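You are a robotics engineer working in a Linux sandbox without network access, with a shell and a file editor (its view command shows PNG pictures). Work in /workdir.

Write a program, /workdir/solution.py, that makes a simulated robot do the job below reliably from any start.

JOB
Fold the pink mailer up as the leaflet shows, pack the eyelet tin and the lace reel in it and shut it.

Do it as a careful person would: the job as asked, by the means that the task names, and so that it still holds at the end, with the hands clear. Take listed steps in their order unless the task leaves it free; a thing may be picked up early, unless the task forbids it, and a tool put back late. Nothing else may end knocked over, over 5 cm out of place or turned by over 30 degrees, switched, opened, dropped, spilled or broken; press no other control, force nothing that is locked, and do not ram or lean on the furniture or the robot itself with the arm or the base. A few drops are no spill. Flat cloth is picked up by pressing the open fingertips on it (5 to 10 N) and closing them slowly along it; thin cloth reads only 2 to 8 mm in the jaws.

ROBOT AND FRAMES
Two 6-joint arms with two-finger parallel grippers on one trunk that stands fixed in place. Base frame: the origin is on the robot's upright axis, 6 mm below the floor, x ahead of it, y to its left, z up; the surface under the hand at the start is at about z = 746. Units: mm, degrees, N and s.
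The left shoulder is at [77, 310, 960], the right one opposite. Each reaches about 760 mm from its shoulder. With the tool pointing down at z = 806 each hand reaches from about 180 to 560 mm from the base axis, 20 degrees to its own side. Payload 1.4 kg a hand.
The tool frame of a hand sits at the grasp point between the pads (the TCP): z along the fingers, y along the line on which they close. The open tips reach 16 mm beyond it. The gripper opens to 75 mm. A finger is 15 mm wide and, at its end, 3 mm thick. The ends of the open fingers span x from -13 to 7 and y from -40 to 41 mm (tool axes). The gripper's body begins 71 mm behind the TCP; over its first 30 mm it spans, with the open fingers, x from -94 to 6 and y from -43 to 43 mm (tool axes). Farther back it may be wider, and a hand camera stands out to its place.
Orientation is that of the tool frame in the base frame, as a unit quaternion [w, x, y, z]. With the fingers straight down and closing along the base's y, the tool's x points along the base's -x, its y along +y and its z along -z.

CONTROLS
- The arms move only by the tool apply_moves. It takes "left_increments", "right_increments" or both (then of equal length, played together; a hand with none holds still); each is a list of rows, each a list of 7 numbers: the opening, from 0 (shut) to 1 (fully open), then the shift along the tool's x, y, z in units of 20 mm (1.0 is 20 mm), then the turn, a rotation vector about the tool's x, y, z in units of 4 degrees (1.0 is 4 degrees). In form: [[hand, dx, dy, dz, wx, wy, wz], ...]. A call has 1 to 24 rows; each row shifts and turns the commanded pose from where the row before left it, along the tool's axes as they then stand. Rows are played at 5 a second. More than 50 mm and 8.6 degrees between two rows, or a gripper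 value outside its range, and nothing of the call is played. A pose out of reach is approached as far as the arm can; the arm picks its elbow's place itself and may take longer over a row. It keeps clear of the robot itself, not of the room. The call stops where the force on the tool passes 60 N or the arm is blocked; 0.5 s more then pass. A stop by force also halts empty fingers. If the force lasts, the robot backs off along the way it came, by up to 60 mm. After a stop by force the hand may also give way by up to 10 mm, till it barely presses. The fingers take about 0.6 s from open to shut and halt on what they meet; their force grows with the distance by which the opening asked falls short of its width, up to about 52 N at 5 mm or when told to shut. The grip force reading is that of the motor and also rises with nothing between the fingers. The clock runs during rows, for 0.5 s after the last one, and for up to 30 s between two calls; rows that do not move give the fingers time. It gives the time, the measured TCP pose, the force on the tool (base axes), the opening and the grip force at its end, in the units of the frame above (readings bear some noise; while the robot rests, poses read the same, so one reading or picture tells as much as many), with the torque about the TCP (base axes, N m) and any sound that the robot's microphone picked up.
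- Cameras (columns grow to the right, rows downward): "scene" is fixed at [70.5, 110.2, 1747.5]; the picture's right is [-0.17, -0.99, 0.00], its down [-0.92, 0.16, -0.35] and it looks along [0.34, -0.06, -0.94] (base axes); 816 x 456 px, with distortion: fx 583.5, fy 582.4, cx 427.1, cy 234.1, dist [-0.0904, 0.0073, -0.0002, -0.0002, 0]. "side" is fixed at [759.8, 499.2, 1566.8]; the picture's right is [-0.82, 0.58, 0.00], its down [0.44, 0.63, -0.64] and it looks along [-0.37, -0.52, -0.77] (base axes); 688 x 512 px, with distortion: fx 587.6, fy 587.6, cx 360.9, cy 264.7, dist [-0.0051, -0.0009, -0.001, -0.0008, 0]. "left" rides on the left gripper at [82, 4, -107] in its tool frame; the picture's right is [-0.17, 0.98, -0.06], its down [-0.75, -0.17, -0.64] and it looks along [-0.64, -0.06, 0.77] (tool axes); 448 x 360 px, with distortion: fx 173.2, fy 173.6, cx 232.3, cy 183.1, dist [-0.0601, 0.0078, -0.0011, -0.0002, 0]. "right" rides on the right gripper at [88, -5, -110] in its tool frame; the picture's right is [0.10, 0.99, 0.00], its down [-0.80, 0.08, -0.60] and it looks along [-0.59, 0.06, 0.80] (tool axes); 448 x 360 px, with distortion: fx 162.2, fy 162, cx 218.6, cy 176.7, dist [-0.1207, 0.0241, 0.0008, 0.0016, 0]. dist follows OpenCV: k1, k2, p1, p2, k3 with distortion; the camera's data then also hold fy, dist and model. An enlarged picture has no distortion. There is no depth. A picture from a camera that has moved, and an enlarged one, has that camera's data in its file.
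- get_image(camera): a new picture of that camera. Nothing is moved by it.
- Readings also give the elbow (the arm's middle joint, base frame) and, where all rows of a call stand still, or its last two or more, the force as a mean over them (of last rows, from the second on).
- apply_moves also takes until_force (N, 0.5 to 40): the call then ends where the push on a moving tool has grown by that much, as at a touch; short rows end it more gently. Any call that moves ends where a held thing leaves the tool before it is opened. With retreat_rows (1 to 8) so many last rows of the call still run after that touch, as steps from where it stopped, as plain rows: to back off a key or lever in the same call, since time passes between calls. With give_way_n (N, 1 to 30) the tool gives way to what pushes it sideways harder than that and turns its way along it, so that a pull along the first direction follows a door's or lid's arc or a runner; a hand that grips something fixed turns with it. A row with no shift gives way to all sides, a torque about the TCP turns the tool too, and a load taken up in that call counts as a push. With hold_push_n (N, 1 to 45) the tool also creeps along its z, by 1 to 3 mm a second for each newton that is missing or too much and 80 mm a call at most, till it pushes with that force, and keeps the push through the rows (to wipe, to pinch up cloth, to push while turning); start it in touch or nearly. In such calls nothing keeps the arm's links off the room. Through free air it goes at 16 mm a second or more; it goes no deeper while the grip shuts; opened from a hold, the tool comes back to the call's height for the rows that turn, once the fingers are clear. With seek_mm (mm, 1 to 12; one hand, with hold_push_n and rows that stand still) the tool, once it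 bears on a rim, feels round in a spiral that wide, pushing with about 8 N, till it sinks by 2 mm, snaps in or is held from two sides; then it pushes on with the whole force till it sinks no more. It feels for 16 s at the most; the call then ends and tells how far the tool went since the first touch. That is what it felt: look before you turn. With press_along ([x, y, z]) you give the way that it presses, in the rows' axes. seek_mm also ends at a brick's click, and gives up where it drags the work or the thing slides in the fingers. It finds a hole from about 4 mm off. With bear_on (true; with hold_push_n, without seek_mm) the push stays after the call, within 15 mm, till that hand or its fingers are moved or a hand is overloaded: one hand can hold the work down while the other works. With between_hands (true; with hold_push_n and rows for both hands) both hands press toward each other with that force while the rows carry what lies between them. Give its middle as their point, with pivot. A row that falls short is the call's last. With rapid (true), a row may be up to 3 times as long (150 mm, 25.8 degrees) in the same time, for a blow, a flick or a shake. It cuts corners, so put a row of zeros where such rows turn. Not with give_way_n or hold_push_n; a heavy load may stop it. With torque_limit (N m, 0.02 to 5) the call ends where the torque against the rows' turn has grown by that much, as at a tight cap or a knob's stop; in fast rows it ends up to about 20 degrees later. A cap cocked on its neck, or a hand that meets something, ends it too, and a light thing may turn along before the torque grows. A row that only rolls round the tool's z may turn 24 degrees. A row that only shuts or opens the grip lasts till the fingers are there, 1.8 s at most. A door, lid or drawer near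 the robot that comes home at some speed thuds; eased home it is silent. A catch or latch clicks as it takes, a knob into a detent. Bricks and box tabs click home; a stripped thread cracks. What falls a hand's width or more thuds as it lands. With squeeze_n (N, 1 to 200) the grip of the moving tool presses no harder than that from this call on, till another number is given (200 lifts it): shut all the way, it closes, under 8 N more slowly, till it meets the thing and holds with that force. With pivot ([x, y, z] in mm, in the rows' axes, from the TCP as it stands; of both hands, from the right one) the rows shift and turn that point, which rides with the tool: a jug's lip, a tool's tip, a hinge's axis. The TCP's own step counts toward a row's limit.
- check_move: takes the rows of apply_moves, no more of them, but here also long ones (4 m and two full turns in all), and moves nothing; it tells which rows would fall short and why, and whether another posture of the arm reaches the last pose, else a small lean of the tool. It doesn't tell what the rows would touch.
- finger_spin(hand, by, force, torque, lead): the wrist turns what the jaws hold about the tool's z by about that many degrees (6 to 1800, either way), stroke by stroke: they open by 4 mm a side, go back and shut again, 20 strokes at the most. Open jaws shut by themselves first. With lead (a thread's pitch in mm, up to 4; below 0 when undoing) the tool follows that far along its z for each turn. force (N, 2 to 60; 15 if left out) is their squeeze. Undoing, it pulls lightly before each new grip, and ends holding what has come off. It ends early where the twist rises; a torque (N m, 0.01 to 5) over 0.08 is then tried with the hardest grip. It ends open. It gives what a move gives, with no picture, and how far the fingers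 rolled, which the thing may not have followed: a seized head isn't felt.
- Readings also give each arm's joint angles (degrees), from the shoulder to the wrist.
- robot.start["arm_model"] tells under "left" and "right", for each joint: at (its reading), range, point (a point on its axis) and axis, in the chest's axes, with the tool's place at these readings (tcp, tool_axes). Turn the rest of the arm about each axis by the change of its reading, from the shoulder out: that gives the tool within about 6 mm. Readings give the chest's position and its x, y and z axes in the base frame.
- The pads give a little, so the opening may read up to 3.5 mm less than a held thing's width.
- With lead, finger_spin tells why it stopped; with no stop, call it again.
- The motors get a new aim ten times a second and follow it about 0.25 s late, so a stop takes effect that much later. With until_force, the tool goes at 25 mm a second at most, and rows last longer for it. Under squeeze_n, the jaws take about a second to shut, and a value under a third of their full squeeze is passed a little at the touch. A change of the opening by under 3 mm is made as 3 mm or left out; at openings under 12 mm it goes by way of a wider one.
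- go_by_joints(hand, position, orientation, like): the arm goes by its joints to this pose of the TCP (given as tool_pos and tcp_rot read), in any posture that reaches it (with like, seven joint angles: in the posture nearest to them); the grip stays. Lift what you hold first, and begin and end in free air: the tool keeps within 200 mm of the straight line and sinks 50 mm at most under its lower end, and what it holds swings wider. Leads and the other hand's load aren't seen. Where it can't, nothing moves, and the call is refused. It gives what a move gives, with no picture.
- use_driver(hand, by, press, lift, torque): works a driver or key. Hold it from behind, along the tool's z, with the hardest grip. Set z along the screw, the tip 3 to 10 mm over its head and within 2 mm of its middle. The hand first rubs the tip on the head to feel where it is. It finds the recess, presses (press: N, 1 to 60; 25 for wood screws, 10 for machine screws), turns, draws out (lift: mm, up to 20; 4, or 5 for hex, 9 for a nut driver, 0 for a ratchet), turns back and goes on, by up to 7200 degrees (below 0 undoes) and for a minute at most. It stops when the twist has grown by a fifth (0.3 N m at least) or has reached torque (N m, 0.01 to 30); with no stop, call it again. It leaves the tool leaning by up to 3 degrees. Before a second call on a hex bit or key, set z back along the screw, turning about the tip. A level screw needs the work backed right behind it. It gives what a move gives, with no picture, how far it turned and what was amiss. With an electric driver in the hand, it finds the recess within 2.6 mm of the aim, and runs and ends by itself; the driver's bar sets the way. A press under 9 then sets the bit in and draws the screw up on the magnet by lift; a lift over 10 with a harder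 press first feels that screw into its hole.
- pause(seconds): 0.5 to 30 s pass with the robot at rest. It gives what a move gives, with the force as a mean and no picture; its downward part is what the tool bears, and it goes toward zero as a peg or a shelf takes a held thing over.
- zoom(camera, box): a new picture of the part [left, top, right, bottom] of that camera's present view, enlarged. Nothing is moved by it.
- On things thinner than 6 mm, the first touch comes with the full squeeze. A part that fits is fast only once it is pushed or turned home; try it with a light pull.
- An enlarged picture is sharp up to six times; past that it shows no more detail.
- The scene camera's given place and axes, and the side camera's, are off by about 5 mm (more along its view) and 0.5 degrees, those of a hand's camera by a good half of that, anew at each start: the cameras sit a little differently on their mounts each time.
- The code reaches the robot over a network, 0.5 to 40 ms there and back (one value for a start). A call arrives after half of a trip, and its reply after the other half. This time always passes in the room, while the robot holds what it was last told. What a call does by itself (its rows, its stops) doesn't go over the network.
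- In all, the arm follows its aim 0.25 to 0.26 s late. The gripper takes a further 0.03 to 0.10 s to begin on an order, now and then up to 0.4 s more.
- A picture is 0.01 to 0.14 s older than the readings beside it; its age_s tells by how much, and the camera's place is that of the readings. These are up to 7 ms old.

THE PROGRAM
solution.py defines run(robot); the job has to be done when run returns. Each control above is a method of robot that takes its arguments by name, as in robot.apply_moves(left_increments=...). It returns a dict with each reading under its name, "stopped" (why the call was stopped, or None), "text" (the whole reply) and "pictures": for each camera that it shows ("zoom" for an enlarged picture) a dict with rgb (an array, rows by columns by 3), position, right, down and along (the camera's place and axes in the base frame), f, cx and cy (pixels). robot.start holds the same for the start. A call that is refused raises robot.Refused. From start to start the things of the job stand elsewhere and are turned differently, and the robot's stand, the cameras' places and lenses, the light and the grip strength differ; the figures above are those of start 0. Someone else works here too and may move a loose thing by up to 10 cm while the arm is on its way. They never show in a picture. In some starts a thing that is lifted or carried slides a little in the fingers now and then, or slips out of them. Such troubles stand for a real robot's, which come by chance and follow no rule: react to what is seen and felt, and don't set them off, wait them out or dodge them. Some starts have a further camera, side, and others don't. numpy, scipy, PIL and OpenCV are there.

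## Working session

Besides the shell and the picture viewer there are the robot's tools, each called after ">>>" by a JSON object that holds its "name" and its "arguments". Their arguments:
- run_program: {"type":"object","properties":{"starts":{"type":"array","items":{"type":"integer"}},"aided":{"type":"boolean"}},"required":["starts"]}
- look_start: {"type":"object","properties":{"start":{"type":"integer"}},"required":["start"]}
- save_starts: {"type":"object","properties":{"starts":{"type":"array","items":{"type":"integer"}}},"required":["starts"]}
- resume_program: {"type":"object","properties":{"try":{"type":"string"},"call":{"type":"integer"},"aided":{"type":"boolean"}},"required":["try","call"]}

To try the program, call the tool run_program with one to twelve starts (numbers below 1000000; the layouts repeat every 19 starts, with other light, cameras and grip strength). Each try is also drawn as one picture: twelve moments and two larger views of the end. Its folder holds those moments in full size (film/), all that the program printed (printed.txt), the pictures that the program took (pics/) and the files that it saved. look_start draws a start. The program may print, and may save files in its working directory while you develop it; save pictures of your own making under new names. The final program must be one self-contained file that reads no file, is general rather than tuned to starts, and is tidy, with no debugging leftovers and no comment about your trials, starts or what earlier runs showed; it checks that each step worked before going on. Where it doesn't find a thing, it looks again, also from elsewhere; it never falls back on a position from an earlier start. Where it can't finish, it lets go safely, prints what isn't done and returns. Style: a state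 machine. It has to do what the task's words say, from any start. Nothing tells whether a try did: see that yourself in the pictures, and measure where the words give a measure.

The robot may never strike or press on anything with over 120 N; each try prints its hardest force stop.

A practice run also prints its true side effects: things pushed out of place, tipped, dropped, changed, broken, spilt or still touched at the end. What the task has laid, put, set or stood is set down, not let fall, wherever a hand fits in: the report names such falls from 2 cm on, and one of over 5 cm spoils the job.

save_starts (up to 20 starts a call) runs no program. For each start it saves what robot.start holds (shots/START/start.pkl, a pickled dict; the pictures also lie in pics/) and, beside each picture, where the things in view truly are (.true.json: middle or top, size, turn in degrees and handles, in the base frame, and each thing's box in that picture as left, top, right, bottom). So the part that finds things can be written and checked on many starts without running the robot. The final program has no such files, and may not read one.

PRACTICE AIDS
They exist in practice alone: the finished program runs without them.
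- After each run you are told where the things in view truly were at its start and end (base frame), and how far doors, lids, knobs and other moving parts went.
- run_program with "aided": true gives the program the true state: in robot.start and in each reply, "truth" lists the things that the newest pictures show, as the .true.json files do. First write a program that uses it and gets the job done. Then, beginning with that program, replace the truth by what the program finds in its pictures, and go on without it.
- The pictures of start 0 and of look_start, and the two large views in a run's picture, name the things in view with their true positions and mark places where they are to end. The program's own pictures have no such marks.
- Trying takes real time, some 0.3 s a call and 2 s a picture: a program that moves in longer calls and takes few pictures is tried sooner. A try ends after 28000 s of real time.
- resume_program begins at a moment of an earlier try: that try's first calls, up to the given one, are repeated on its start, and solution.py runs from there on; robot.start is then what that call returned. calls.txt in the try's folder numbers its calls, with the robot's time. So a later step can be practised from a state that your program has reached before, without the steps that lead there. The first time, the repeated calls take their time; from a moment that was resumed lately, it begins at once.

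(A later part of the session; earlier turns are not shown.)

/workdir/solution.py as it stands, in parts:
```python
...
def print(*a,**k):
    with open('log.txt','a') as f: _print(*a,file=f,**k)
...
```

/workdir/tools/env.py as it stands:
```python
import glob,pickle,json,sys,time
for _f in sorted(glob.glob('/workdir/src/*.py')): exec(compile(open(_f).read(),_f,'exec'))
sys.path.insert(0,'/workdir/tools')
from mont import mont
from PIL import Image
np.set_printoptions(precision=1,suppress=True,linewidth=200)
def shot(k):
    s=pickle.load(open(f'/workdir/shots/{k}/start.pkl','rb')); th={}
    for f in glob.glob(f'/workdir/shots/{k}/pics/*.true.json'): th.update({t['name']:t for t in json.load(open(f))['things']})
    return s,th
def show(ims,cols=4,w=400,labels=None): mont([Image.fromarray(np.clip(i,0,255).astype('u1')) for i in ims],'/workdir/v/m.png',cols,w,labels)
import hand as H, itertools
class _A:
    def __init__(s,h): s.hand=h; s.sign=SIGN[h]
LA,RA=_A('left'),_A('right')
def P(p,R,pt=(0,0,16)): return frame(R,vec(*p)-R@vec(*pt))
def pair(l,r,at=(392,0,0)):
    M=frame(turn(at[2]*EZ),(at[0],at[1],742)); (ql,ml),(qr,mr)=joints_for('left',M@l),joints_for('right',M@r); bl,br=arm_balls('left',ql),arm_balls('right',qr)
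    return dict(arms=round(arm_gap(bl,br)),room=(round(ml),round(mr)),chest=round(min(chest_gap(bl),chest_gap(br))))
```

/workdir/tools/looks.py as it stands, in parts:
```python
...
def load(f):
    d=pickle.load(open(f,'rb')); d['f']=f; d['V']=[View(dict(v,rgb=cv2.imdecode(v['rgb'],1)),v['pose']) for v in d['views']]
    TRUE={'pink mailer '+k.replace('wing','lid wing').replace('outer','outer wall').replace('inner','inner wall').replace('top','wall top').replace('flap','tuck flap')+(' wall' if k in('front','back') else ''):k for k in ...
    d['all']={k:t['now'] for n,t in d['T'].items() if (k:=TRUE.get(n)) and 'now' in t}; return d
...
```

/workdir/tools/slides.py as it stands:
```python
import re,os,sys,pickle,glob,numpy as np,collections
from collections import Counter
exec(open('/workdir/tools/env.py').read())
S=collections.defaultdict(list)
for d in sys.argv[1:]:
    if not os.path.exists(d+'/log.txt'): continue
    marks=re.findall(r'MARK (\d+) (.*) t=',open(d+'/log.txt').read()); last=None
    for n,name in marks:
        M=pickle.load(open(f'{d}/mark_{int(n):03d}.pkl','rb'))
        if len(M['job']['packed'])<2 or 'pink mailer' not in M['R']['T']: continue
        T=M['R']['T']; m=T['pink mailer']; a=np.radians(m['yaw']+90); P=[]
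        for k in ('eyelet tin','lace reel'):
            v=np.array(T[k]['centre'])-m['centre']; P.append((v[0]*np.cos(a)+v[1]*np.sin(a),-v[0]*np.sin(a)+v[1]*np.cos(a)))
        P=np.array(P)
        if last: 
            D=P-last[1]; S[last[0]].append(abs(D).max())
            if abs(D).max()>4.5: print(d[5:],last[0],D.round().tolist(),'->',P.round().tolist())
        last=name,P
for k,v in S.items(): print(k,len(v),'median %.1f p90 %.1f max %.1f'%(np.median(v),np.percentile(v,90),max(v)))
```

>>> {"name": "run_program", "arguments": {"starts": [202,324,274,259,201,269], "aided": true}}

```text
start 202: the program ran to its end; ended at 866 s after 466 calls; force stops 0; side effects: none; picture: runs/160_start202/film.png
truly, at the start (base frame, mm): pink mailer middle [338.0, -62.0, 732.0], turned -134.0 degrees; eyelet tin middle [591.0, 62.0, 738.0], turned 179.0 degrees; pink mailer inside top [341.0, -65.0, 733.0], turned -134.0 degrees; lace reel middle [296.0, -293.0, 740.0], turned -140.0 degrees; pink mailer right lid wing middle [390.0, -235.0, 732.0], turned to 0.0 degrees (shut 90.0, open 0.0); pink mailer right back ear middle [328.0, -185.0, 732.0], turned to 0.0 degrees (shut 90.0, open 0.0); pink mailer lid middle [452.0, -171.0, 732.0], turned to -0.0 degrees (shut 90.0, open 0.0); pink mailer back wall middle [396.0, -117.0, 732.0], turned to -0.0 degrees (shut 90.0, open 0.0); pink mailer right outer wall middle [263.0, -141.0, 732.0], turned to -0.0 degrees (shut 90.0, open 0.0); pink mailer right wall top middle [239.0, -165.0, 732.0], turned to -0.0 degrees (shut 90.0, open 0.0); pink mailer tuck flap middle [505.0, -222.0, 732.0], turned to -0.0 degrees (shut 90.0, open 0.0); spacer strip middle [371.0, 462.0, 739.0], turned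 16.0 degrees; pink mailer right inner wall middle [217.0, -189.0, 732.0], turned to -0.0 degrees (shut 90.0, open 0.0); spacer strip middle [399.0, 409.0, 739.0], turned -16.0 degrees; spacer strip middle [387.0, 364.0, 732.0], turned -15.0 degrees; spacer strip middle [423.0, 499.0, 743.0], turned -15.0 degrees
truly, at the end (base frame, mm): pink mailer middle [404.0, -35.0, 732.0], turned -90.0 degrees; eyelet tin middle [410.0, -4.0, 741.0], turned 177.0 degrees; pink mailer inside top [408.0, -35.0, 733.0], turned -90.0 degrees; lace reel middle [405.0, -63.0, 743.0], turned 167.0 degrees; book page middle [462.0, 244.0, 744.0], turned -105.0 degrees; board rest middle [421.0, 255.0, 735.0], turned -105.0 degrees; book page middle [379.0, 266.0, 744.0], turned -105.0 degrees; pink mailer right lid wing middle [431.0, -100.0, 840.0], turned to 96.3 degrees (shut 90.0, open 0.0); pink mailer left lid wing middle [432.0, 27.0, 840.0], turned to 101.9 degrees (shut 90.0, open 0.0); pink mailer right wall top middle [404.0, -110.0, 793.0], turned to 87.7 degrees (shut 90.0, open 0.0); pink mailer left wall top middle [405.0, 40.0, 793.0], turned to 87.3 degrees (shut 90.0, open 0.0); thumb nut middle [552.0, 201.0, 736.0], turned 52.0 degrees; pink mailer right outer wall middle [404.0, -114.0, 763.0], turned to 89.5 degrees (shut 90.0, open 0.0); pink mailer right back ear middle [431.0, -110.0, 761.0], turned to 89.4 degrees (shut 90.0, open 0.0); pink mailer left outer wall middle [405.0, 43.0, 763.0], turned to 89.5 degrees (shut 90.0, open 0.0); pink mailer right inner wall middle [404.0, -107.0, 763.0], turned to 91.6 degrees (shut 90.0, open 0.0)
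truly, parts that move: pink mailer right lid wing turns from 90 (shut) to 0 (open) degrees: 0 at the start, -0.9 to 163.8 on the way, 96.3 at the end; pink mailer right back ear turns from 90 (shut) to 0 (open) degrees: 0 at the start, 0 to 172 on the way, 89.4 at the end; pink mailer lid turns from 90 (shut) to 0 (open) degrees: -0 at the start, -1.5 to 1.8 on the way, -0 at the end; pink mailer back wall turns from 90 (shut) to 0 (open) degrees: -0 at the start, -0 to 90.3 on the way, 90.1 at the end; pink mailer right outer wall turns from 90 (shut) to 0 (open) degrees: -0 at the start, -0 to 90.7 on the way, 89.5 at the end; pink mailer right wall top turns from 90 (shut) to 0 (open) degrees: -0 at the start, -0 to 98.6 on the way, 87.7 at the end; pink mailer tuck flap turns from 90 (shut) to 0 (open) degrees: -0 at the start, -0.1 to 0.4 on the way, -0.1 at the end; pink mailer right inner wall turns from 90 (shut) to 0 (open) degrees: -0 at the start, -0 to 108.9 on the way, 91.6 at the end

start 324: the program ran to its end; ended at 931 s after 524 calls; force stops 0; side effects: none; picture: runs/160_start324/film.png
truly, at the start (base frame, mm): pink mailer middle [266.0, 50.0, 742.0], turned -93.0 degrees; eyelet tin middle [370.0, 323.0, 749.0], turned -50.0 degrees; pink mailer inside top [270.0, 50.0, 744.0], turned -93.0 degrees; lace reel middle [392.0, -189.0, 750.0], turned 140.0 degrees; yellow baby t-shirt middle [341.0, -371.0, 762.0], its own corners (two of the hem, then the upper outer ends) [[293.0, -458.0, 743.0], [340.0, -437.0, 763.0], [446.0, -436.0, 744.0], [291.0, -285.0, 742.0]], the middle of its top edge [431.0, -387.0, 749.0], 26% lying open; pink mailer left inner wall middle [275.0, 226.0, 742.0], turned to -0.0 degrees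 (shut 90.0, open 0.0); pink mailer left wall top middle [273.0, 193.0, 742.0], turned to -0.0 degrees (shut 90.0, open 0.0); pink mailer left outer wall middle [272.0, 159.0, 742.0], turned to -0.0 degrees (shut 90.0, open 0.0); pink mailer left back ear middle [349.0, 143.0, 742.0], turned to 0.0 degrees (shut 90.0, open 0.0); pink mailer left front ear middle [193.0, 150.0, 742.0], turned to -0.0 degrees (shut 90.0, open 0.0); book page middle [235.0, 407.0, 755.0], turned -73.0 degrees; pink mailer left lid wing middle [428.0, 132.0, 742.0], turned to 0.0 degrees (shut 90.0, open 0.0); thumb nut middle [328.0, 418.0, 747.0], turned 141.0 degrees; board rest middle [195.0, 395.0, 746.0], turned -73.0 degrees; book page middle [154.0, 383.0, 755.0], turned -73.0 degrees; rose button middle [425.0, 421.0, 749.0], turned 145.0 degrees
truly, at the end (base frame, mm): pink mailer middle [384.0, -30.0, 742.0], turned -85.0 degrees; eyelet tin middle [390.0, 7.0, 752.0], turned -1.0 degrees; pink mailer inside top [388.0, -30.0, 744.0], turned -85.0 degrees; lace reel middle [389.0, -58.0, 753.0], turned 131.0 degrees; yellow baby t-shirt middle [341.0, -371.0, 762.0], its own corners (two of the hem, then the upper outer ends) [[293.0, -458.0, 743.0], [340.0, -437.0, 763.0], [446.0, -436.0, 744.0], [291.0, -285.0, 742.0]], the middle of its top edge [431.0, -387.0, 749.0], 26% lying open; pink mailer left lid wing middle [406.0, 35.0, 851.0], turned to 101.1 degrees (shut 90.0, open 0.0); pink mailer right lid wing middle [417.0, -91.0, 851.0], turned to 99.5 degrees (shut 90.0, open 0.0); pink mailer left wall top middle [378.0, 45.0, 804.0], turned to 86.6 degrees (shut 90.0, open 0.0); pink mailer right wall top middle [391.0, -105.0, 804.0], turned to 87.3 degrees (shut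 90.0, open 0.0); mailer leaflet middle [613.0, 203.0, 874.0], turned -69.0 degrees; pink mailer left back ear middle [405.0, 47.0, 772.0], turned to 89.6 degrees (shut 90.0, open 0.0); pink mailer left outer wall middle [377.0, 48.0, 773.0], turned to 89.5 degrees (shut 90.0, open 0.0); pink mailer right outer wall middle [391.0, -108.0, 773.0], turned to 89.5 degrees (shut 90.0, open 0.0); pink mailer right back ear middle [418.0, -102.0, 772.0], turned to 89.6 degrees (shut 90.0, open 0.0); pink mailer left inner wall middle [378.0, 41.0, 774.0], turned to 92.7 degrees (shut 90.0, open 0.0); pink mailer right inner wall middle [390.0, -101.0, 774.0], turned to 92.0 degrees (shut 90.0, open 0.0)
truly, parts that move: pink mailer left inner wall turns from 90 (shut) to 0 (open) degrees: -0 at the start, -0 to 110.2 on the way, 92.7 at the end; pink mailer left wall top turns from 90 (shut) to 0 (open) degrees: -0 at the start, -0 to 94.1 on the way, 86.6 at the end; pink mailer left outer wall turns from 90 (shut) to 0 (open) degrees: -0 at the start, -0 to 90.9 on the way, 89.5 at the end; pink mailer left back ear turns from 90 (shut) to 0 (open) degrees: 0 at the start, 0 to 172 on the way, 89.6 at the end; pink mailer left front ear turns from 90 (shut) to 0 (open) degrees: -0 at the start, -9.9 to 172 on the way, 89.5 at the end; pink mailer left lid wing turns from 90 (shut) to 0 (open) degrees: 0 at the start, -1.5 to 172 on the way, 101.1 at the end; pink mailer back wall turns from 90 (shut) to 0 (open) degrees: -0 at the start, -0.4 to 90.2 on the way, 90 at the end; pink mailer lid turns from 90 (shut) to 0 (open) degrees: -0 at the start, -3.3 to 0.6 on the way, -0.2 at the end

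start 274: the program ran to its end; ended at 988 s after 551 calls; force stops 0; side effects: none; picture: runs/160_start274/film.png
truly, at the start (base frame, mm): pink mailer middle [369.0, 134.0, 740.0], turned -69.0 degrees; eyelet tin middle [570.0, 6.0, 746.0], turned -132.0 degrees; pink mailer inside top [373.0, 136.0, 741.0], turned -69.0 degrees; lace reel middle [415.0, 370.0, 747.0], turned 105.0 degrees; pink mailer left inner wall middle [307.0, 299.0, 740.0], turned to -0.0 degrees (shut 90.0, open 0.0); pink mailer left wall top middle [319.0, 268.0, 740.0], turned to -0.0 degrees (shut 90.0, open 0.0); pink mailer left outer wall middle [331.0, 236.0, 740.0], turned to -0.0 degrees (shut 90.0, open 0.0); pink mailer left back ear middle [408.0, 252.0, 740.0], turned to 0.0 degrees (shut 90.0, open 0.0); yellow baby t-shirt middle [484.0, -269.0, 760.0], its own corners (two of the hem, then the upper outer ends) [[443.0, -360.0, 740.0], [488.0, -335.0, 760.0], [593.0, -325.0, 741.0], [426.0, -188.0, 739.0]], the middle of its top edge [575.0, -278.0, 747.0], 26% lying open; pink mailer left front ear middle [262.0, 197.0, 740.0], turned to -0.0 degrees (shut 90.0, open 0.0); pink mailer left lid wing middle [485.0, 273.0, 740.0], turned to 0.0 degrees (shut 90.0, open 0.0); book page middle [341.0, 503.0, 751.0], turned -77.0 degrees; book page middle [248.0, 481.0, 751.0], turned -77.0 degrees; board rest middle [295.0, 492.0, 743.0], turned -77.0 degrees; thumb nut middle [430.0, 479.0, 744.0], turned 132.0 degrees; pink mailer back wall middle [444.0, 162.0, 740.0], turned to -0.0 degrees (shut 90.0, open 0.0)
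truly, at the end (base frame, mm): pink mailer middle [407.0, 38.0, 740.0], turned -89.0 degrees; eyelet tin middle [403.0, 66.0, 749.0], turned 179.0 degrees; pink mailer inside top [411.0, 38.0, 741.0], turned -89.0 degrees; lace reel middle [402.0, 10.0, 750.0], turned 98.0 degrees; yellow baby t-shirt middle [484.0, -269.0, 759.0], its own corners (two of the hem, then the upper outer ends) [[443.0, -360.0, 740.0], [488.0, -334.0, 757.0], [593.0, -325.0, 740.0], [426.0, -191.0, 739.0]], the middle of its top edge [574.0, -278.0, 746.0], 26% lying open; pink mailer left lid wing middle [434.0, 101.0, 848.0], turned to 100.8 degrees (shut 90.0, open 0.0); pink mailer right lid wing middle [437.0, -26.0, 848.0], turned to 95.7 degrees (shut 90.0, open 0.0); pink mailer right wall top middle [409.0, -37.0, 801.0], turned to 87.1 degrees (shut 90.0, open 0.0); pink mailer left wall top middle [405.0, 113.0, 801.0], turned to 87.4 degrees (shut 90.0, open 0.0); pink mailer right outer wall middle [409.0, -41.0, 771.0], turned to 89.5 degrees (shut 90.0, open 0.0); pink mailer left outer wall middle [405.0, 116.0, 771.0], turned to 89.5 degrees (shut 90.0, open 0.0); pink mailer left back ear middle [433.0, 114.0, 769.0], turned to 89.4 degrees (shut 90.0, open 0.0); pink mailer right back ear middle [437.0, -37.0, 769.0], turned to 89.4 degrees (shut 90.0, open 0.0); pink mailer right inner wall middle [409.0, -34.0, 772.0], turned to 92.2 degrees (shut 90.0, open 0.0); pink mailer right front ear middle [381.0, -38.0, 769.0], turned to 89.4 degrees (shut 90.0, open 0.0); pink mailer left inner wall middle [406.0, 109.0, 772.0], turned to 91.9 degrees (shut 90.0, open 0.0)
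truly, parts that move: pink mailer left inner wall turns from 90 (shut) to 0 (open) degrees: -0 at the start, -0 to 109.3 on the way, 91.9 at the end; pink mailer left wall top turns from 90 (shut) to 0 (open) degrees: -0 at the start, -0 to 96.8 on the way, 87.4 at the end; pink mailer left outer wall turns from 90 (shut) to 0 (open) degrees: -0 at the start, -0 to 91.7 on the way, 89.5 at the end; pink mailer left back ear turns from 90 (shut) to 0 (open) degrees: 0 at the start, 0 to 172 on the way, 89.4 at the end; pink mailer left front ear turns from 90 (shut) to 0 (open) degrees: -0 at the start, -11.9 to 172 on the way, 89.4 at the end; pink mailer left lid wing turns from 90 (shut) to 0 (open) degrees: 0 at the start, 0 to 172 on the way, 100.8 at the end; pink mailer back wall turns from 90 (shut) to 0 (open) degrees: -0 at the start, -0 to 91 on the way, 90.1 at the end; pink mailer lid turns from 90 (shut) to 0 (open) degrees: -0 at the start, -1.9 to 4.3 on the way, -0.9 at the end

start 259: the program ran to its end; ended at 893 s after 491 calls; force stops 0; side effects: none; picture: runs/160_start259/film.png
truly, at the start (base frame, mm): pink mailer middle [338.0, -62.0, 732.0], turned -134.0 degrees; eyelet tin middle [591.0, 62.0, 738.0], turned 179.0 degrees; pink mailer inside top [341.0, -65.0, 733.0], turned -134.0 degrees; lace reel middle [296.0, -293.0, 740.0], turned -140.0 degrees; spacer strip middle [371.0, 462.0, 739.0], turned 16.0 degrees; spacer strip middle [423.0, 499.0, 743.0], turned -15.0 degrees; spacer strip middle [399.0, 409.0, 739.0], turned -16.0 degrees; board rest middle [416.0, 516.0, 736.0], turned 18.0 degrees; spacer strip middle [406.0, 566.0, 743.0], turned -47.0 degrees; spacer strip middle [387.0,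 364.0, 732.0], turned -15.0 degrees; book back board middle [551.0, 417.0, 753.0], turned -105.0 degrees; book page middle [379.0, 266.0, 744.0], turned -105.0 degrees; pink mailer right outer wall middle [263.0, -141.0, 732.0], turned to -0.0 degrees (shut 90.0, open 0.0); pink mailer right wall top middle [239.0, -165.0, 732.0], turned to -0.0 degrees (shut 90.0, open 0.0); pink mailer right back ear middle [328.0, -185.0, 732.0], turned to 0.0 degrees (shut 90.0, open 0.0); board rest middle [421.0, 255.0, 735.0], turned -105.0 degrees
truly, at the end (base frame, mm): pink mailer middle [418.0, -44.0, 732.0], turned -90.0 degrees; eyelet tin middle [418.0, -16.0, 741.0], turned 178.0 degrees; pink mailer inside top [422.0, -44.0, 733.0], turned -90.0 degrees; lace reel middle [423.0, -72.0, 743.0], turned 171.0 degrees; book page middle [462.0, 244.0, 744.0], turned -105.0 degrees; board rest middle [421.0, 255.0, 735.0], turned -105.0 degrees; book page middle [379.0, 266.0, 744.0], turned -105.0 degrees; pink mailer left lid wing middle [446.0, 19.0, 840.0], turned to 100.8 degrees (shut 90.0, open 0.0); pink mailer right lid wing middle [447.0, -108.0, 840.0], turned to 96.6 degrees (shut 90.0, open 0.0); thumb nut middle [552.0, 201.0, 736.0], turned 52.0 degrees; pink mailer left wall top middle [418.0, 31.0, 793.0], turned to 87.4 degrees (shut 90.0, open 0.0); pink mailer right wall top middle [419.0, -119.0, 793.0], turned to 91.8 degrees (shut 90.0, open 0.0); pink mailer left outer wall middle [418.0, 35.0, 763.0], turned to 89.5 degrees (shut 90.0, open 0.0); pink mailer right outer wall middle [419.0, -122.0, 763.0], turned to 89.5 degrees (shut 90.0, open 0.0); pink mailer left back ear middle [446.0, 31.0, 761.0], turned to 89.4 degrees (shut 90.0, open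 0.0); pink mailer left inner wall middle [418.0, 28.0, 763.0], turned to 91.9 degrees (shut 90.0, open 0.0)
truly, parts that move: pink mailer right outer wall turns from 90 (shut) to 0 (open) degrees: -0 at the start, -0 to 90.7 on the way, 89.5 at the end; pink mailer right wall top turns from 90 (shut) to 0 (open) degrees: -0 at the start, -0 to 98.5 on the way, 91.8 at the end; pink mailer right back ear turns from 90 (shut) to 0 (open) degrees: 0 at the start, 0 to 172 on the way, 89.4 at the end; pink mailer right inner wall turns from 90 (shut) to 0 (open) degrees: -0 at the start, -0 to 109.5 on the way, 87.5 at the end; pink mailer right lid wing turns from 90 (shut) to 0 (open) degrees: 0 at the start, 0 to 169.4 on the way, 96.6 at the end; pink mailer left inner wall turns from 90 (shut) to 0 (open) degrees: -0 at the start, -0 to 109.2 on the way, 91.9 at the end; pink mailer left wall top turns from 90 (shut) to 0 (open) degrees: -0 at the start, -0 to 95.9 on the way, 87.4 at the end; pink mailer left outer wall turns from 90 (shut) to 0 (open) degrees: -0 at the start, -0 to 91.3 on the way, 89.5 at the end

start 201: the program ran to its end; ended at 973 s after 545 calls; force stops 0; side effects: none; picture: runs/160_start201/film.png
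truly, at the start (base frame, mm): pink mailer middle [421.0, -40.0, 744.0], turned -103.0 degrees; eyelet tin middle [500.0, -251.0, 751.0], turned -171.0 degrees; pink mailer inside top [425.0, -40.0, 745.0], turned -103.0 degrees; lace reel middle [665.0, 130.0, 751.0], turned 99.0 degrees; yellow baby t-shirt middle [326.0, -475.0, 763.0], its own corners (two of the hem, then the upper outer ends) [[252.0, -542.0, 744.0], [304.0, -537.0, 764.0], [404.0, -570.0, 745.0], [306.0, -378.0, 743.0]], the middle of its top edge [406.0, -519.0, 750.0], 26% lying open; pink mailer left front ear middle [366.0, 72.0, 744.0], turned to -0.0 degrees (shut 90.0, open 0.0); pink mailer left wall top middle [452.0, 100.0, 744.0], turned to -0.0 degrees (shut 90.0, open 0.0); pink mailer left inner wall middle [460.0, 132.0, 744.0], turned to -0.0 degrees (shut 90.0, open 0.0); pink mailer left outer wall middle [445.0, 67.0, 744.0], turned to -0.0 degrees (shut 90.0, open 0.0); pink mailer front wall middle [344.0, -22.0, 744.0], turned to 0.0 degrees (shut 90.0, open 0.0); book page middle [410.0, 295.0, 755.0], turned -111.0 degrees; board rest middle [449.0, 280.0, 747.0], turned -111.0 degrees; book page middle [489.0, 265.0, 755.0], turned -111.0 degrees; pink mailer left back ear middle [518.0, 37.0, 744.0], turned to 0.0 degrees (shut 90.0, open 0.0); pink mailer right front ear middle [324.0, -116.0, 744.0], turned to -0.0 degrees (shut 90.0, open 0.0); pink mailer back wall middle [499.0, -57.0, 744.0], turned to -0.0 degrees (shut 90.0, open 0.0)
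truly, at the end (base frame, mm): pink mailer middle [407.0, -74.0, 744.0], turned -94.0 degrees; eyelet tin middle [402.0, -102.0, 754.0], turned 176.0 degrees; pink mailer inside top [411.0, -75.0, 745.0], turned -94.0 degrees; lace reel middle [410.0, -45.0, 754.0], turned 112.0 degrees; book page middle [489.0, 265.0, 755.0], turned -111.0 degrees; board rest middle [449.0, 280.0, 747.0], turned -111.0 degrees; pink mailer right lid wing middle [430.0, -139.0, 852.0], turned to 101.0 degrees (shut 90.0, open 0.0); pink mailer left lid wing middle [438.0, -12.0, 852.0], turned to 96.1 degrees (shut 90.0, open 0.0); book page middle [410.0, 295.0, 755.0], turned -111.0 degrees; pink mailer left wall top middle [412.0, 1.0, 805.0], turned to 88.6 degrees (shut 90.0, open 0.0); pink mailer right wall top middle [402.0, -149.0, 805.0], turned to 87.7 degrees (shut 90.0, open 0.0); pink mailer left outer wall middle [412.0, 4.0, 774.0], turned to 89.5 degrees (shut 90.0, open 0.0); pink mailer right back ear middle [429.0, -151.0, 772.0], turned to 90.0 degrees (shut 90.0, open 0.0); pink mailer right outer wall middle [402.0, -153.0, 774.0], turned to 89.6 degrees (shut 90.0, open 0.0); pink mailer left back ear middle [439.0, -1.0, 772.0], turned to 89.4 degrees (shut 90.0, open 0.0); pink mailer right inner wall middle [402.0, -146.0, 775.0], turned to 91.7 degrees (shut 90.0, open 0.0)
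truly, parts that move: pink mailer left front ear turns from 90 (shut) to 0 (open) degrees: -0 at the start, -12.7 to 172 on the way, 89.4 at the end; pink mailer left wall top turns from 90 (shut) to 0 (open) degrees: -0 at the start, -0 to 95.1 on the way, 88.6 at the end; pink mailer left inner wall turns from 90 (shut) to 0 (open) degrees: -0 at the start, -0 to 109.6 on the way, 90.7 at the end; pink mailer left outer wall turns from 90 (shut) to 0 (open) degrees: -0 at the start, -0 to 90.9 on the way, 89.5 at the end; pink mailer front wall turns from 90 (shut) to 0 (open) degrees: 0 at the start, 0 to 141 on the way, 89.5 at the end; pink mailer left back ear turns from 90 (shut) to 0 (open) degrees: 0 at the start, 0 to 172 on the way, 89.4 at the end; pink mailer right front ear turns from 90 (shut) to 0 (open) degrees: -0 at the start, -12.7 to 172 on the way, 90 at the end; pink mailer back wall turns from 90 (shut) to 0 (open) degrees: -0 at the start, -0 to 90.4 on the way, 90.3 at the end

start 269: the program ran to its end; ended at 935 s after 500 calls; force stops 0; side effects: none; picture: runs/160_start269/film.png
truly, at the start (base frame, mm): pink mailer middle [363.0, -92.0, 744.0], turned -91.0 degrees; eyelet tin middle [591.0, 98.0, 752.0], turned -33.0 degrees; pink mailer inside top [367.0, -92.0, 746.0], turned -91.0 degrees; lace reel middle [594.0, -360.0, 751.0], turned -3.0 degrees; yellow baby t-shirt middle [322.0, -553.0, 764.0], its own corners (two of the hem, then the upper outer ends) [[243.0, -614.0, 745.0], [295.0, -612.0, 765.0], [392.0, -653.0, 746.0], [309.0, -454.0, 744.0]], the middle of its top edge [398.0, -603.0, 751.0], 26% lying open; board rest middle [461.0, 431.0, 748.0], turned -13.0 degrees; spacer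 strip middle [488.0, 361.0, 753.0], turned -15.0 degrees; spacer strip middle [500.0, 408.0, 752.0], turned -15.0 degrees; spacer strip middle [494.0, 311.0, 751.0], turned -31.0 degrees; spacer strip middle [529.0, 481.0, 751.0], turned -8.0 degrees; spacer strip middle [525.0, 503.0, 752.0], turned -15.0 degrees; book page middle [438.0, 186.0, 757.0], turned -97.0 degrees; pink mailer right inner wall middle [360.0, -268.0, 744.0], turned to -0.0 degrees (shut 90.0, open 0.0); board rest middle [479.0, 181.0, 748.0], turned -97.0 degrees; pink mailer right wall top middle [360.0, -235.0, 744.0], turned to -0.0 degrees (shut 90.0, open 0.0); book page middle [520.0, 176.0, 757.0], turned -97.0 degrees
truly, at the end (base frame, mm): pink mailer middle [392.0, -26.0, 744.0], turned -90.0 degrees; eyelet tin middle [387.0, 1.0, 755.0], turned -8.0 degrees; pink mailer inside top [396.0, -26.0, 746.0], turned -90.0 degrees; lace reel middle [392.0, -53.0, 754.0], turned 8.0 degrees; book page middle [438.0, 186.0, 757.0], turned -97.0 degrees; board rest middle [479.0, 181.0, 748.0], turned -97.0 degrees; book page middle [520.0, 176.0, 757.0], turned -97.0 degrees; pink mailer right lid wing middle [418.0, -91.0, 853.0], turned to 96.0 degrees (shut 90.0, open 0.0); spacer strip middle [494.0, 311.0, 751.0], turned -31.0 degrees; pink mailer left lid wing middle [419.0, 36.0, 853.0], turned to 101.7 degrees (shut 90.0, open 0.0); pink mailer right wall top middle [392.0, -101.0, 806.0], turned to 86.3 degrees (shut 90.0, open 0.0); pink mailer left wall top middle [392.0, 49.0, 806.0], turned to 86.4 degrees (shut 90.0, open 0.0); pink mailer right outer wall middle [392.0, -105.0, 775.0], turned to 89.6 degrees (shut 90.0, open 0.0); pink mailer left outer wall middle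 [392.0, 52.0, 775.0], turned to 89.6 degrees (shut 90.0, open 0.0); pink mailer right back ear middle [419.0, -101.0, 773.0], turned to 90.0 degrees (shut 90.0, open 0.0); pink mailer left back ear middle [420.0, 49.0, 773.0], turned to 89.9 degrees (shut 90.0, open 0.0)
truly, parts that move: pink mailer right inner wall turns from 90 (shut) to 0 (open) degrees: -0 at the start, -0 to 110.5 on the way, 93 at the end; pink mailer right wall top turns from 90 (shut) to 0 (open) degrees: -0 at the start, -0.1 to 98.8 on the way, 86.3 at the end; pink mailer right front ear turns from 90 (shut) to 0 (open) degrees: -0 at the start, -22.7 to 172 on the way, 90 at the end; pink mailer right outer wall turns from 90 (shut) to 0 (open) degrees: -0 at the start, -0 to 90.7 on the way, 89.6 at the end; pink mailer right back ear turns from 90 (shut) to 0 (open) degrees: 0 at the start, 0 to 172 on the way, 90 at the end; pink mailer left inner wall turns from 90 (shut) to 0 (open) degrees: -0 at the start, -0 to 110.6 on the way, 92.9 at the end; pink mailer left wall top turns from 90 (shut) to 0 (open) degrees: -0 at the start, -0 to 94.7 on the way, 86.4 at the end; pink mailer left outer wall turns from 90 (shut) to 0 (open) degrees: -0 at the start, -0.1 to 91.6 on the way, 89.6 at the end
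```

```bash
cd /workdir && cp v/solution_159.py solution.py; python3 tools/slides.py runs/160_*; cat > tools/slidetrace.py <<'E'
import re,sys,numpy as np
for d in sys.argv[2:]:
    print('#####',d); last=None; prev=''; k=0
    for l in open(d+'/log.txt'):
        if l.startswith('MARK') and ('wing' in l or last is not None): print(l.strip()); k=0
        m=re.findall(r'[ r]\((-?\d+),(-?\d+),(-?\d+)\)(\??)',l) if ' tilt ' in l and '==' in l else []
        if len(m)==2:
            k+=1
            P=np.array([[float(x) for x in t[:2]] if not t[3] or last is None else last[i] for i,t in enumerate(m)])
            tilt=float(re.search(r'tilt (\S+)',l).group(1))
            if last is not None and abs(P-last).max()>=float(sys.argv[1]) or tilt>3:
                print('  #%d'%k,(P-last).tolist() if last is not None else '',re.sub(r'\s+',' ',l.strip())[:190])
            last=P
E
python3 tools/slidetrace.py 2 runs/160_*
```

```text
160_start274 fold the right wing [[-7.0, 0.0], [-6.0, 1.0]] -> [[-4.0, 28.0], [-5.0, -28.0]]
fold the left wing 6 median 2.0 p90 2.7 max 3.0
fold the right wing 6 median 1.5 p90 5.3 max 7.5
shift the mailer 2 median 1.5 p90 2.4 max 2.6
##### runs/160_start201
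MARK 429 fold the left wing t=865
  #2 [[-1.0, 0.0], [-2.0, 0.0]] pinch r 53,-44,148 off -2,-0,-3 F 0.0,0.0,0.0 w3 | == 433 [6. 0. 0.] 0 tilt 0 r(4,28,10) (1,-29,10) lid=3
MARK 487 fold the right wing t=918
  #2 [[-3.0, 0.0], [-3.0, 1.0]] pinch l 51,44,148 off 0,2,-2 F 0.0,0.0,0.0 w2 | == 491 [12. 0. 0.] 0 tilt 0 r(-0,29,10) (-3,-28,10) lid=5 lw=96
MARK 545 crease the tuck flap t=973
##### runs/160_start202
MARK 354 fold the left wing t=761
  #14 [[-1.0, -1.0], [-2.0, 0.0]] fine l [ 45. 30. 103.] w31 r [ 48. -45. 147.] w3 == 382 [0. 4. 0.] -1 tilt 0 r(1,-28,11) (5,31,9) lw=159
  #15 [[1.0, 0.0], [2.0, 0.0]] sweep_fl l 44,30,104 off 0,0,-0 F 0.0,0.0,0.0 w9 | r 47,-44,148 off 1,-2,-1 F 0.0,0.0,-3.0 w3 | == 384 [-1. 4. 0.] 0 tilt 0 r(2,-28,11) (7,31,9) lw=172
MARK 408 fold the right wing t=812
  #15 [[-1.0, 1.0], [0.0, 2.0]] fine l [ 46. 40. 147.] w3 r [ 47. -34. 101.] w22 == 438 [-1. -2. 0.] 1 tilt 0 r(1,-27,11) (6,32,9) lw=102 rw=164
MARK 466 crease the tuck flap t=866
##### runs/160_start259
MARK 356 fold the left wing t=764
MARK 412 fold the right wing t=816
  #2 [[-1.0, -1.0], [-2.0, -1.0]] pinch l 48,44,148 off -0,2,-3 F 0.0,0.0,0.0 w3 | == 416 [1. 1. 0.] 0 tilt 0 r(5,-29,11) (0,28,9) lw=101
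MARK 470 shift the mailer t=870
  #5 [[-2.0, -1.0], [0.0, 0.0]] slide_ma l -52,40,42 off -3,5,-2 F 0.0,0.0,0.0 w3 | == 480 [-3. 2. 2.] 1 tilt 2 r(3,-29,11) (-1,28,10) lw=101
  #6 [[2.0, 1.0], [1.0, 0.0]] fine l [-54. 43. 81.] w24 r [ 12. -233. 130.] w37 == 482 [-3. 1. 0.] 0 tilt 0 r(5,-28,11) (0,28,9) lw=101 rw=97
MARK 491 crease the tuck flap t=893
##### runs/160_start269
  #2 [[-4.0, 0.0], [-2.0, 0.0]] pinch l -52,40,41 off -1,-1,1 F 0.0,0.0,0.0 w3 | == 367 [1. 1. 4.] 1 tilt 4 r(2,-27,10) (-3,27,10)
  #3 [[0.0, 0.0], [0.0, 0.0]] hold_fro l -52,40,41 off -0,-0,-0 F 0.0,0.0,-8.0 w3 | == 369 [1. 1. 4.] 1 tilt 4 r(2,-27,10) (-3,27,10)
MARK 386 fold the left wing t=825
MARK 444 fold the right wing t=880
MARK 500 crease the tuck flap t=935
##### runs/160_start274
MARK 435 fold the left wing t=881
  #2 [[-2.0, 0.0], [-2.0, 0.0]] pinch r 49,-44,148 off -0,-2,-7 F 0.0,0.0,0.0 w2 | == 439 [1. 1. 0.] -1 tilt 0 r(1,-29,10) (3,28,9) lid=2
MARK 493 fold the right wing t=934
  #2 [[-7.0, 1.0], [-6.0, 0.0]] pinch l 49,44,148 off 1,3,-5 F 0.0,0.0,0.0 w3 | == 497 [7. 2. 0.] 0 tilt 0 r(-6,-28,10) (-2,28,9) lid=4 lw=101
  #3 [[0.0, 0.0], [-2.0, 0.0]] fine l [ 50. 45. 143.] w2 r [ 30. -173. 160.] w57 == 499 [-0. 1. 0.] -1 tilt 0 r(-6,-28,10) (-4,28,10) lw=101
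MARK 551 crease the tuck flap t=988
##### runs/160_start324
MARK 412 fold the left wing t=824
  #2 [[-1.0, -1.0], [2.0, 0.0]] pinch r 47,-44,148 off -2,-3,-4 F 0.0,0.0,0.0 w3 | == 416 [-6. 2. 1.] 0 tilt 0 r(1,-29,11) (7,36,9) lid=-2
MARK 468 fold the right wing t=877
  #2 [[1.0, -1.0], [2.0, 0.0]] pinch l 47,44,148 off -2,0,-3 F 0.0,0.0,0.0 w3 | == 472 [-6. 2. 0.] 0 tilt 0 r(3,-29,11) (9,36,10) lid=-2 lw=101
  #3 [[-2.0, 0.0], [0.0, 0.0]] fine l [ 45. 45. 145.] w2 r [ 34. -175. 161.] w57 == 474 [-5. 2. 1.] 0 tilt 0 r(1,-29,11) (9,36,9) lw=101
  #16 [[-2.0, -1.0], [0.0, 0.0]] sweep_fl l 49,44,148 off -6,0,-3 F 0.0,0.0,-3.0 w3 | r 46,-30,104 off -4,-7,-2 F 0.0,0.0,0.0 w11 | == 500 [-4. 2. 1.] 0 tilt 0 r(1,-29,11) (9,36,9) lw=101 rw=169
  #17 [[2.0, 1.0], [0.0, 0.0]] fine l [ 44. 44. 145.] w3 r [ 41. -52. 104.] w35 == 503 [-4. 2. 1.] 0 tilt 0 r(3,-28,11) (9,36,9) lw=101 rw=134
MARK 524 crease the tuck flap t=930
```

```bash
cd /workdir; python3 - <<'E'
import pickle,re,glob
from collections import Counter
exec(open('/workdir/tools/env.py').read())
for d in sorted(glob.glob('runs/160_*')):
    L=open(d+'/log.txt').read().split('\n')
    for i,l in enumerate(L):
        if l.startswith('MARK') and 'wing' in l:
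            M=pickle.load(open(f'{d}/mark_{int(l.split()[1]):03d}.pkl','rb')); A=M['job']['angles']
            print(d[-3:],l[5:30],{k:round(float(A[k]),1) for k in ('back','lid','flap')},'|',*[re.sub(r'tilt 0|r\(.*\)','',x.split('==')[1]) for x in L[i+1:i+4] if '==' in x])
E
sed -n '/^class Arm/,/^def sin/p' src/d_arm.py
```

```text
201 429 fold the left wing t= {'back': 88.3, 'lid': 0.0, 'flap': 6.0} |  431 [ 0. -0.  0.] 0      433 [6. 0. 0.] 0    lid=3  435 [6. 0. 0.] 0    
201 487 fold the right wing t {'back': 88.2, 'lid': 1.7, 'flap': 6.0} |  489 [ 1. -0.  0.] 0    lw=96  491 [12.  0.  0.] 0    lid=5 lw=96  493 [10.  0.  0.] 1    lw=96
202 354 fold the left wing t= {'back': 91.8, 'lid': -4.0, 'flap': 2.0} |  356 [0. 1. 0.] 0      358 [2. 1. 0.] 0      360 [2. 2. 0.] -1    
202 408 fold the right wing t {'back': 92.2, 'lid': -1.8, 'flap': 2.0} |  410 [0. 1. 0.] 1    lw=102  412 [0. 1. 0.] -0    lid=2 lw=102  414 [-3.  0.  0.] -0    lw=102
259 356 fold the left wing t= {'back': 92.7, 'lid': -4.0, 'flap': 2.0} |  358 [-1.  0.  0.] 0      360 [0. 0. 0.] 0      362 [-1.  0.  0.] 0    
259 412 fold the right wing t {'back': 91.8, 'lid': -2.7, 'flap': 2.0} |  414 [-1. -0.  0.] 1    lw=101  416 [1. 1. 0.] 0    lw=101  418 [-3.  1.  0.] 0    lw=101
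269 386 fold the left wing t= {'back': 89.8, 'lid': 0.0, 'flap': 2.0} |  388 [-1. -0.  0.] 0      390 [ 2. -0.  1.] 0    lid=2  392 [-0.  1.  1.] 0    
269 444 fold the right wing t {'back': 90.4, 'lid': 0.2, 'flap': 0.0} |  446 [-2.  0.  0.] 0    lw=102  448 [-1.  0.  0.] 0    lw=102  450 [-1.  0.  1.] 0    lw=102
274 435 fold the left wing t= {'back': 87.6, 'lid': 4.0, 'flap': 0.0} |  437 [-2.  1.  0.] -1      439 [1. 1. 0.] -1    lid=2  441 [-1.  2.  0.] -1    
274 493 fold the right wing t {'back': 88.6, 'lid': 2.4, 'flap': 4.0} |  495 [-2.  2.  0.] 0    lw=101  497 [7. 2. 0.] 0    lid=4 lw=101  499 [-0.  1.  0.] -1    lw=101
324 412 fold the left wing t= {'back': 88.2, 'lid': 4.0, 'flap': -4.0} |  414 [-1.  2.  0.] 0      416 [-6.  2.  1.] 0    lid=-2  418 [-6.  2.  1.] 0    
324 468 fold the right wing t {'back': 89.8, 'lid': 1.8, 'flap': -4.0} |  470 [0. 1. 0.] 0    lw=101  472 [-6.  2.  0.] 0    lid=-2 lw=101  474 [-5.  2.  1.] 0    lw=101
class Arm:
    """One arm, its calibration and the moves that are queued for it."""

    def __init__(self, hand, start):
        self.hand, self.sign = hand, SIGN[hand]
        self.errors, self.stand = np.zeros((4, 6)), np.eye(4)
        self.read = self.commanded = self.aim = self.goal = reading(start, hand)
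        self.mount = inverse(self.read) @ camera_pose(start['pictures'][hand])
        self.width = self.grip = min(start[hand + '_gripper_width'], 75)
        self.q, self.lead = joints_for(hand, self.read)[0], np.zeros(6)
        self.work, self.point, self.force = np.eye(4), TIP, NO_FORCE
        self.queue = []

    def joints(self):
        """The joint readings and the causes of their errors."""
        q = joints_for(self.hand, self.read)[0]
        return q, error_causes(self.hand, q, joints_for(self.hand, self.commanded)[0] - q)

    def pose(self):
        q, causes = self.joints()
        return self.stand @ chain(self.hand, q + (self.errors * causes).sum(0))[0]

    def place(self):
        """Where the tool's working point is, in the frame of the work."""
        return apply(inverse(self.work) @ self.pose(), self.point)

    def lag(self):
        return apply(inverse(self.work) @ self.goal, self.point) - self.place()

    def joints_at(self, pose):
        """Joint angles for a pose, and how far they and their readings stay inside their limits."""
        q, room = joints_for(self.hand, inverse(self.stand) @ pose)
        return q, min(room, *(q - self.errors[0] - JOINT_LOW), *(JOINT_HIGH - q + self.errors[0]))

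    def holds(self, least, most):
        return least < self.width < most

    def balls(self, q):
        middles, radii = arm_balls(self.hand, q)
        return apply(self.stand, middles), radii

    def joints_near(self, pose):
        """Joint angles for a pose; at the end of its reach the hand leans a little toward the shoulder."""
        tip = apply(pose, self.point)
        axis = unit(np.cross(tip - (60, 300 * self.sign, 0), EZ))
        for lean in np.arange(0, 12, 0.5):
            q, room = self.joints_at(about(tip, lean * axis) @ pose)
            if room > 0:
                return q
        raise Trouble(f'the {self.hand} arm does not reach')

    def to(self, place=None, rotation=None, point=None, grip=None, force=NO_FORCE, pace=25, swing=7, rows=1):
        """Queues a straight move of the working point in the frame of the work, pushing with a force at its end."""
        self.point = self.point if point is None else vec(*point)
        self.grip = self.grip if grip is None else grip
        now = inverse(self.work) @ self.goal
        place = apply(now, self.point) if place is None else vec(*place)
        rotation = now[:3, :3] if rotation is None else rotation
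        first, last = self.goal, self.work @ frame(rotation, place - rotation @ self.point)
        before, after = self.force, self.work[:3, :3] @ vec(*force)
        count = max(rows, rows_between(first, last, pace, swing))
        for share in np.arange(1, count + 1) / count:
            self.add(blend(first, last, share, self.point), before + share * (after - before), pace >= 40 and share < 1)

    def by(self, shift, **how):
        self.to(apply(inverse(self.work) @ self.goal, self.point) + shift, **how)

    def read_joints(self, q):
        """What the joints read where they truly have these angles, and the torques of the arm's weight."""
        causes = error_causes(self.hand, q)
        return q - (self.errors * causes).sum(0), causes[1]

    def yielding(self, q, point, force):
        """How far the soft joints give way when a point of the tool pushes with a force."""
        pose, places, axes = chain(self.hand, q)
        return np.degrees(joint_torques(places, axes, apply(pose, point), force) / STIFFNESS)

    def add(self, goal, force, on_the_way):
        """Queues the command under which the arm comes to a pose and pushes there. A mere way may bend round the chest."""
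        q, weight = self.read_joints(self.joints_near(goal))
        friction = FRICTION + 0.055 * abs(weight)
        self.lead = np.clip(self.lead + 8 * (q - self.q), -friction, friction)
        for share in (1, 0.8, 0.6, 0.3, 0):
            aim = q + self.lead + self.yielding(q, self.point, force * (share, share, 1)) - DROOP * weight
            aim = np.clip(aim, JOINT_LOW + 0.5, JOINT_HIGH - 0.5)
            if chest_gap(arm_balls(self.hand, aim, self.grip)) > CHEST_ROOM:
                self.goal, self.force, self.q = goal, force, q
                self.queue.append((chain(self.hand, aim)[0], self.grip, q))
                return
        if not on_the_way:
            raise Trouble(f'the {self.hand} hand would come too near the chest')
        self.add(frame(origin=(4, 0, 4)) @ goal, force, True)

    def row(self, aim, grip):
        step = inverse(self.commanded) @ aim
        self.commanded = aim
        return [float(np.clip(grip / 75, 0, 1)), *step[:3, 3] / 20, *turn_of(step[:3, :3]) / 4]


class Body:
    """Both arms and the calls that move them."""

    def __init__(self, robot):
        self.robot = robot
        self.arms = {hand: Arm(hand, robot.start) for hand in HANDS}
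        self.left, self.right = self.arms.values()
        self.news = ''

    def take(self, reply):
        self.news += reply['text']
        for hand, arm in self.arms.items():
            arm.read, arm.width = reading(reply, hand), reply[hand + '_gripper_width']

    def pause(self, seconds):
        self.take(self.robot.pause(seconds=seconds))

    def check_apart(self):
        paths = [[arm.balls(2 * q - arm.read_joints(q)[0]) for *_, q in arm.queue or [(arm.q,)]] for arm in self.arms.values()]
        for row in range(max(map(len, paths))):
            if arm_gap(*(path[min(row, len(path) - 1)] for path in paths)) < -4:
                raise Trouble('the arms would meet')

    def play(self, loaded=False, **options):
        """Plays the queued moves of both arms together, and goes on where card slipped or an arm fell a little short."""
        self.check_apart()
        shortfall = 0
        while self.left.queue or self.right.queue:
            moving = [arm for arm in self.arms.values() if arm.queue]
            rows, steps = {arm.hand: [] for arm in moving}, []
            for step in range(max(len(arm.queue) for arm in moving)):
                targets = [(arm, arm.commanded, *arm.queue[min(step, len(arm.queue) - 1)][:2]) for arm in moving]
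                count = max(1, *(rows_between(first, last, 45, 8.4) for _, first, last, _ in targets))
                if len(steps) + count > 24:
                    break
                steps += [step] * count
                for arm, first, last, grip in targets:
                    rows[arm.hand] += [arm.row(blend(first, last, (k + 1) / count), grip) for k in range(count)]
            reply = self.robot.apply_moves(**{hand + '_increments': rows[hand] for hand in rows}, **options)
            self.take(reply)
            short = re.search(r'out of reach.*short by ([\d.]+) mm', reply['text'])
            stop = re.search(r'row (\d+)', reply['stopped'] or short and short[0] or '')
            played = steps[min(int(stop[1]), len(steps)) - 1 if stop else -1] + 1
            for arm in moving:
                arm.aim, arm.queue = arm.queue[:played][-1][0], arm.queue[played:]
            if reply['stopped'] or short:
                options = {}
                for arm in self.arms.values():
                    arm.commanded = arm.read if reply['stopped'] else self.settle(arm)
                    arm.queue = arm.queue or [(arm.aim, arm.grip, arm.q)]
                if reply['stopped'] and (loaded or 'left the tool' not in reply['stopped']):
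                    raise Trouble(reply['stopped'])
                shortfall += float(short[1]) + 3 if short else 0
                if shortfall > 40:
                    raise Trouble('an arm falls short of its aim')

    def settle(self, arm):
        """Makes the pose where a hand is its commanded one, and gives that."""
        pose = arm.read
        x, y, z, w = Rotation.from_matrix(pose[:3, :3]).as_quat()
        try:
            self.take(self.robot.go_by_joints(hand=arm.hand, position=pose[:3, 3].tolist(), orientation=[w, x, y, z]))
        except self.robot.Refused:
            return arm.aim
        return pose

    def forget_moves(self):
        for arm in self.arms.values():
            arm.queue, arm.goal, arm.force, arm.q = [], arm.pose(), NO_FORCE, arm.joints()[0]


def sin(degrees):
```

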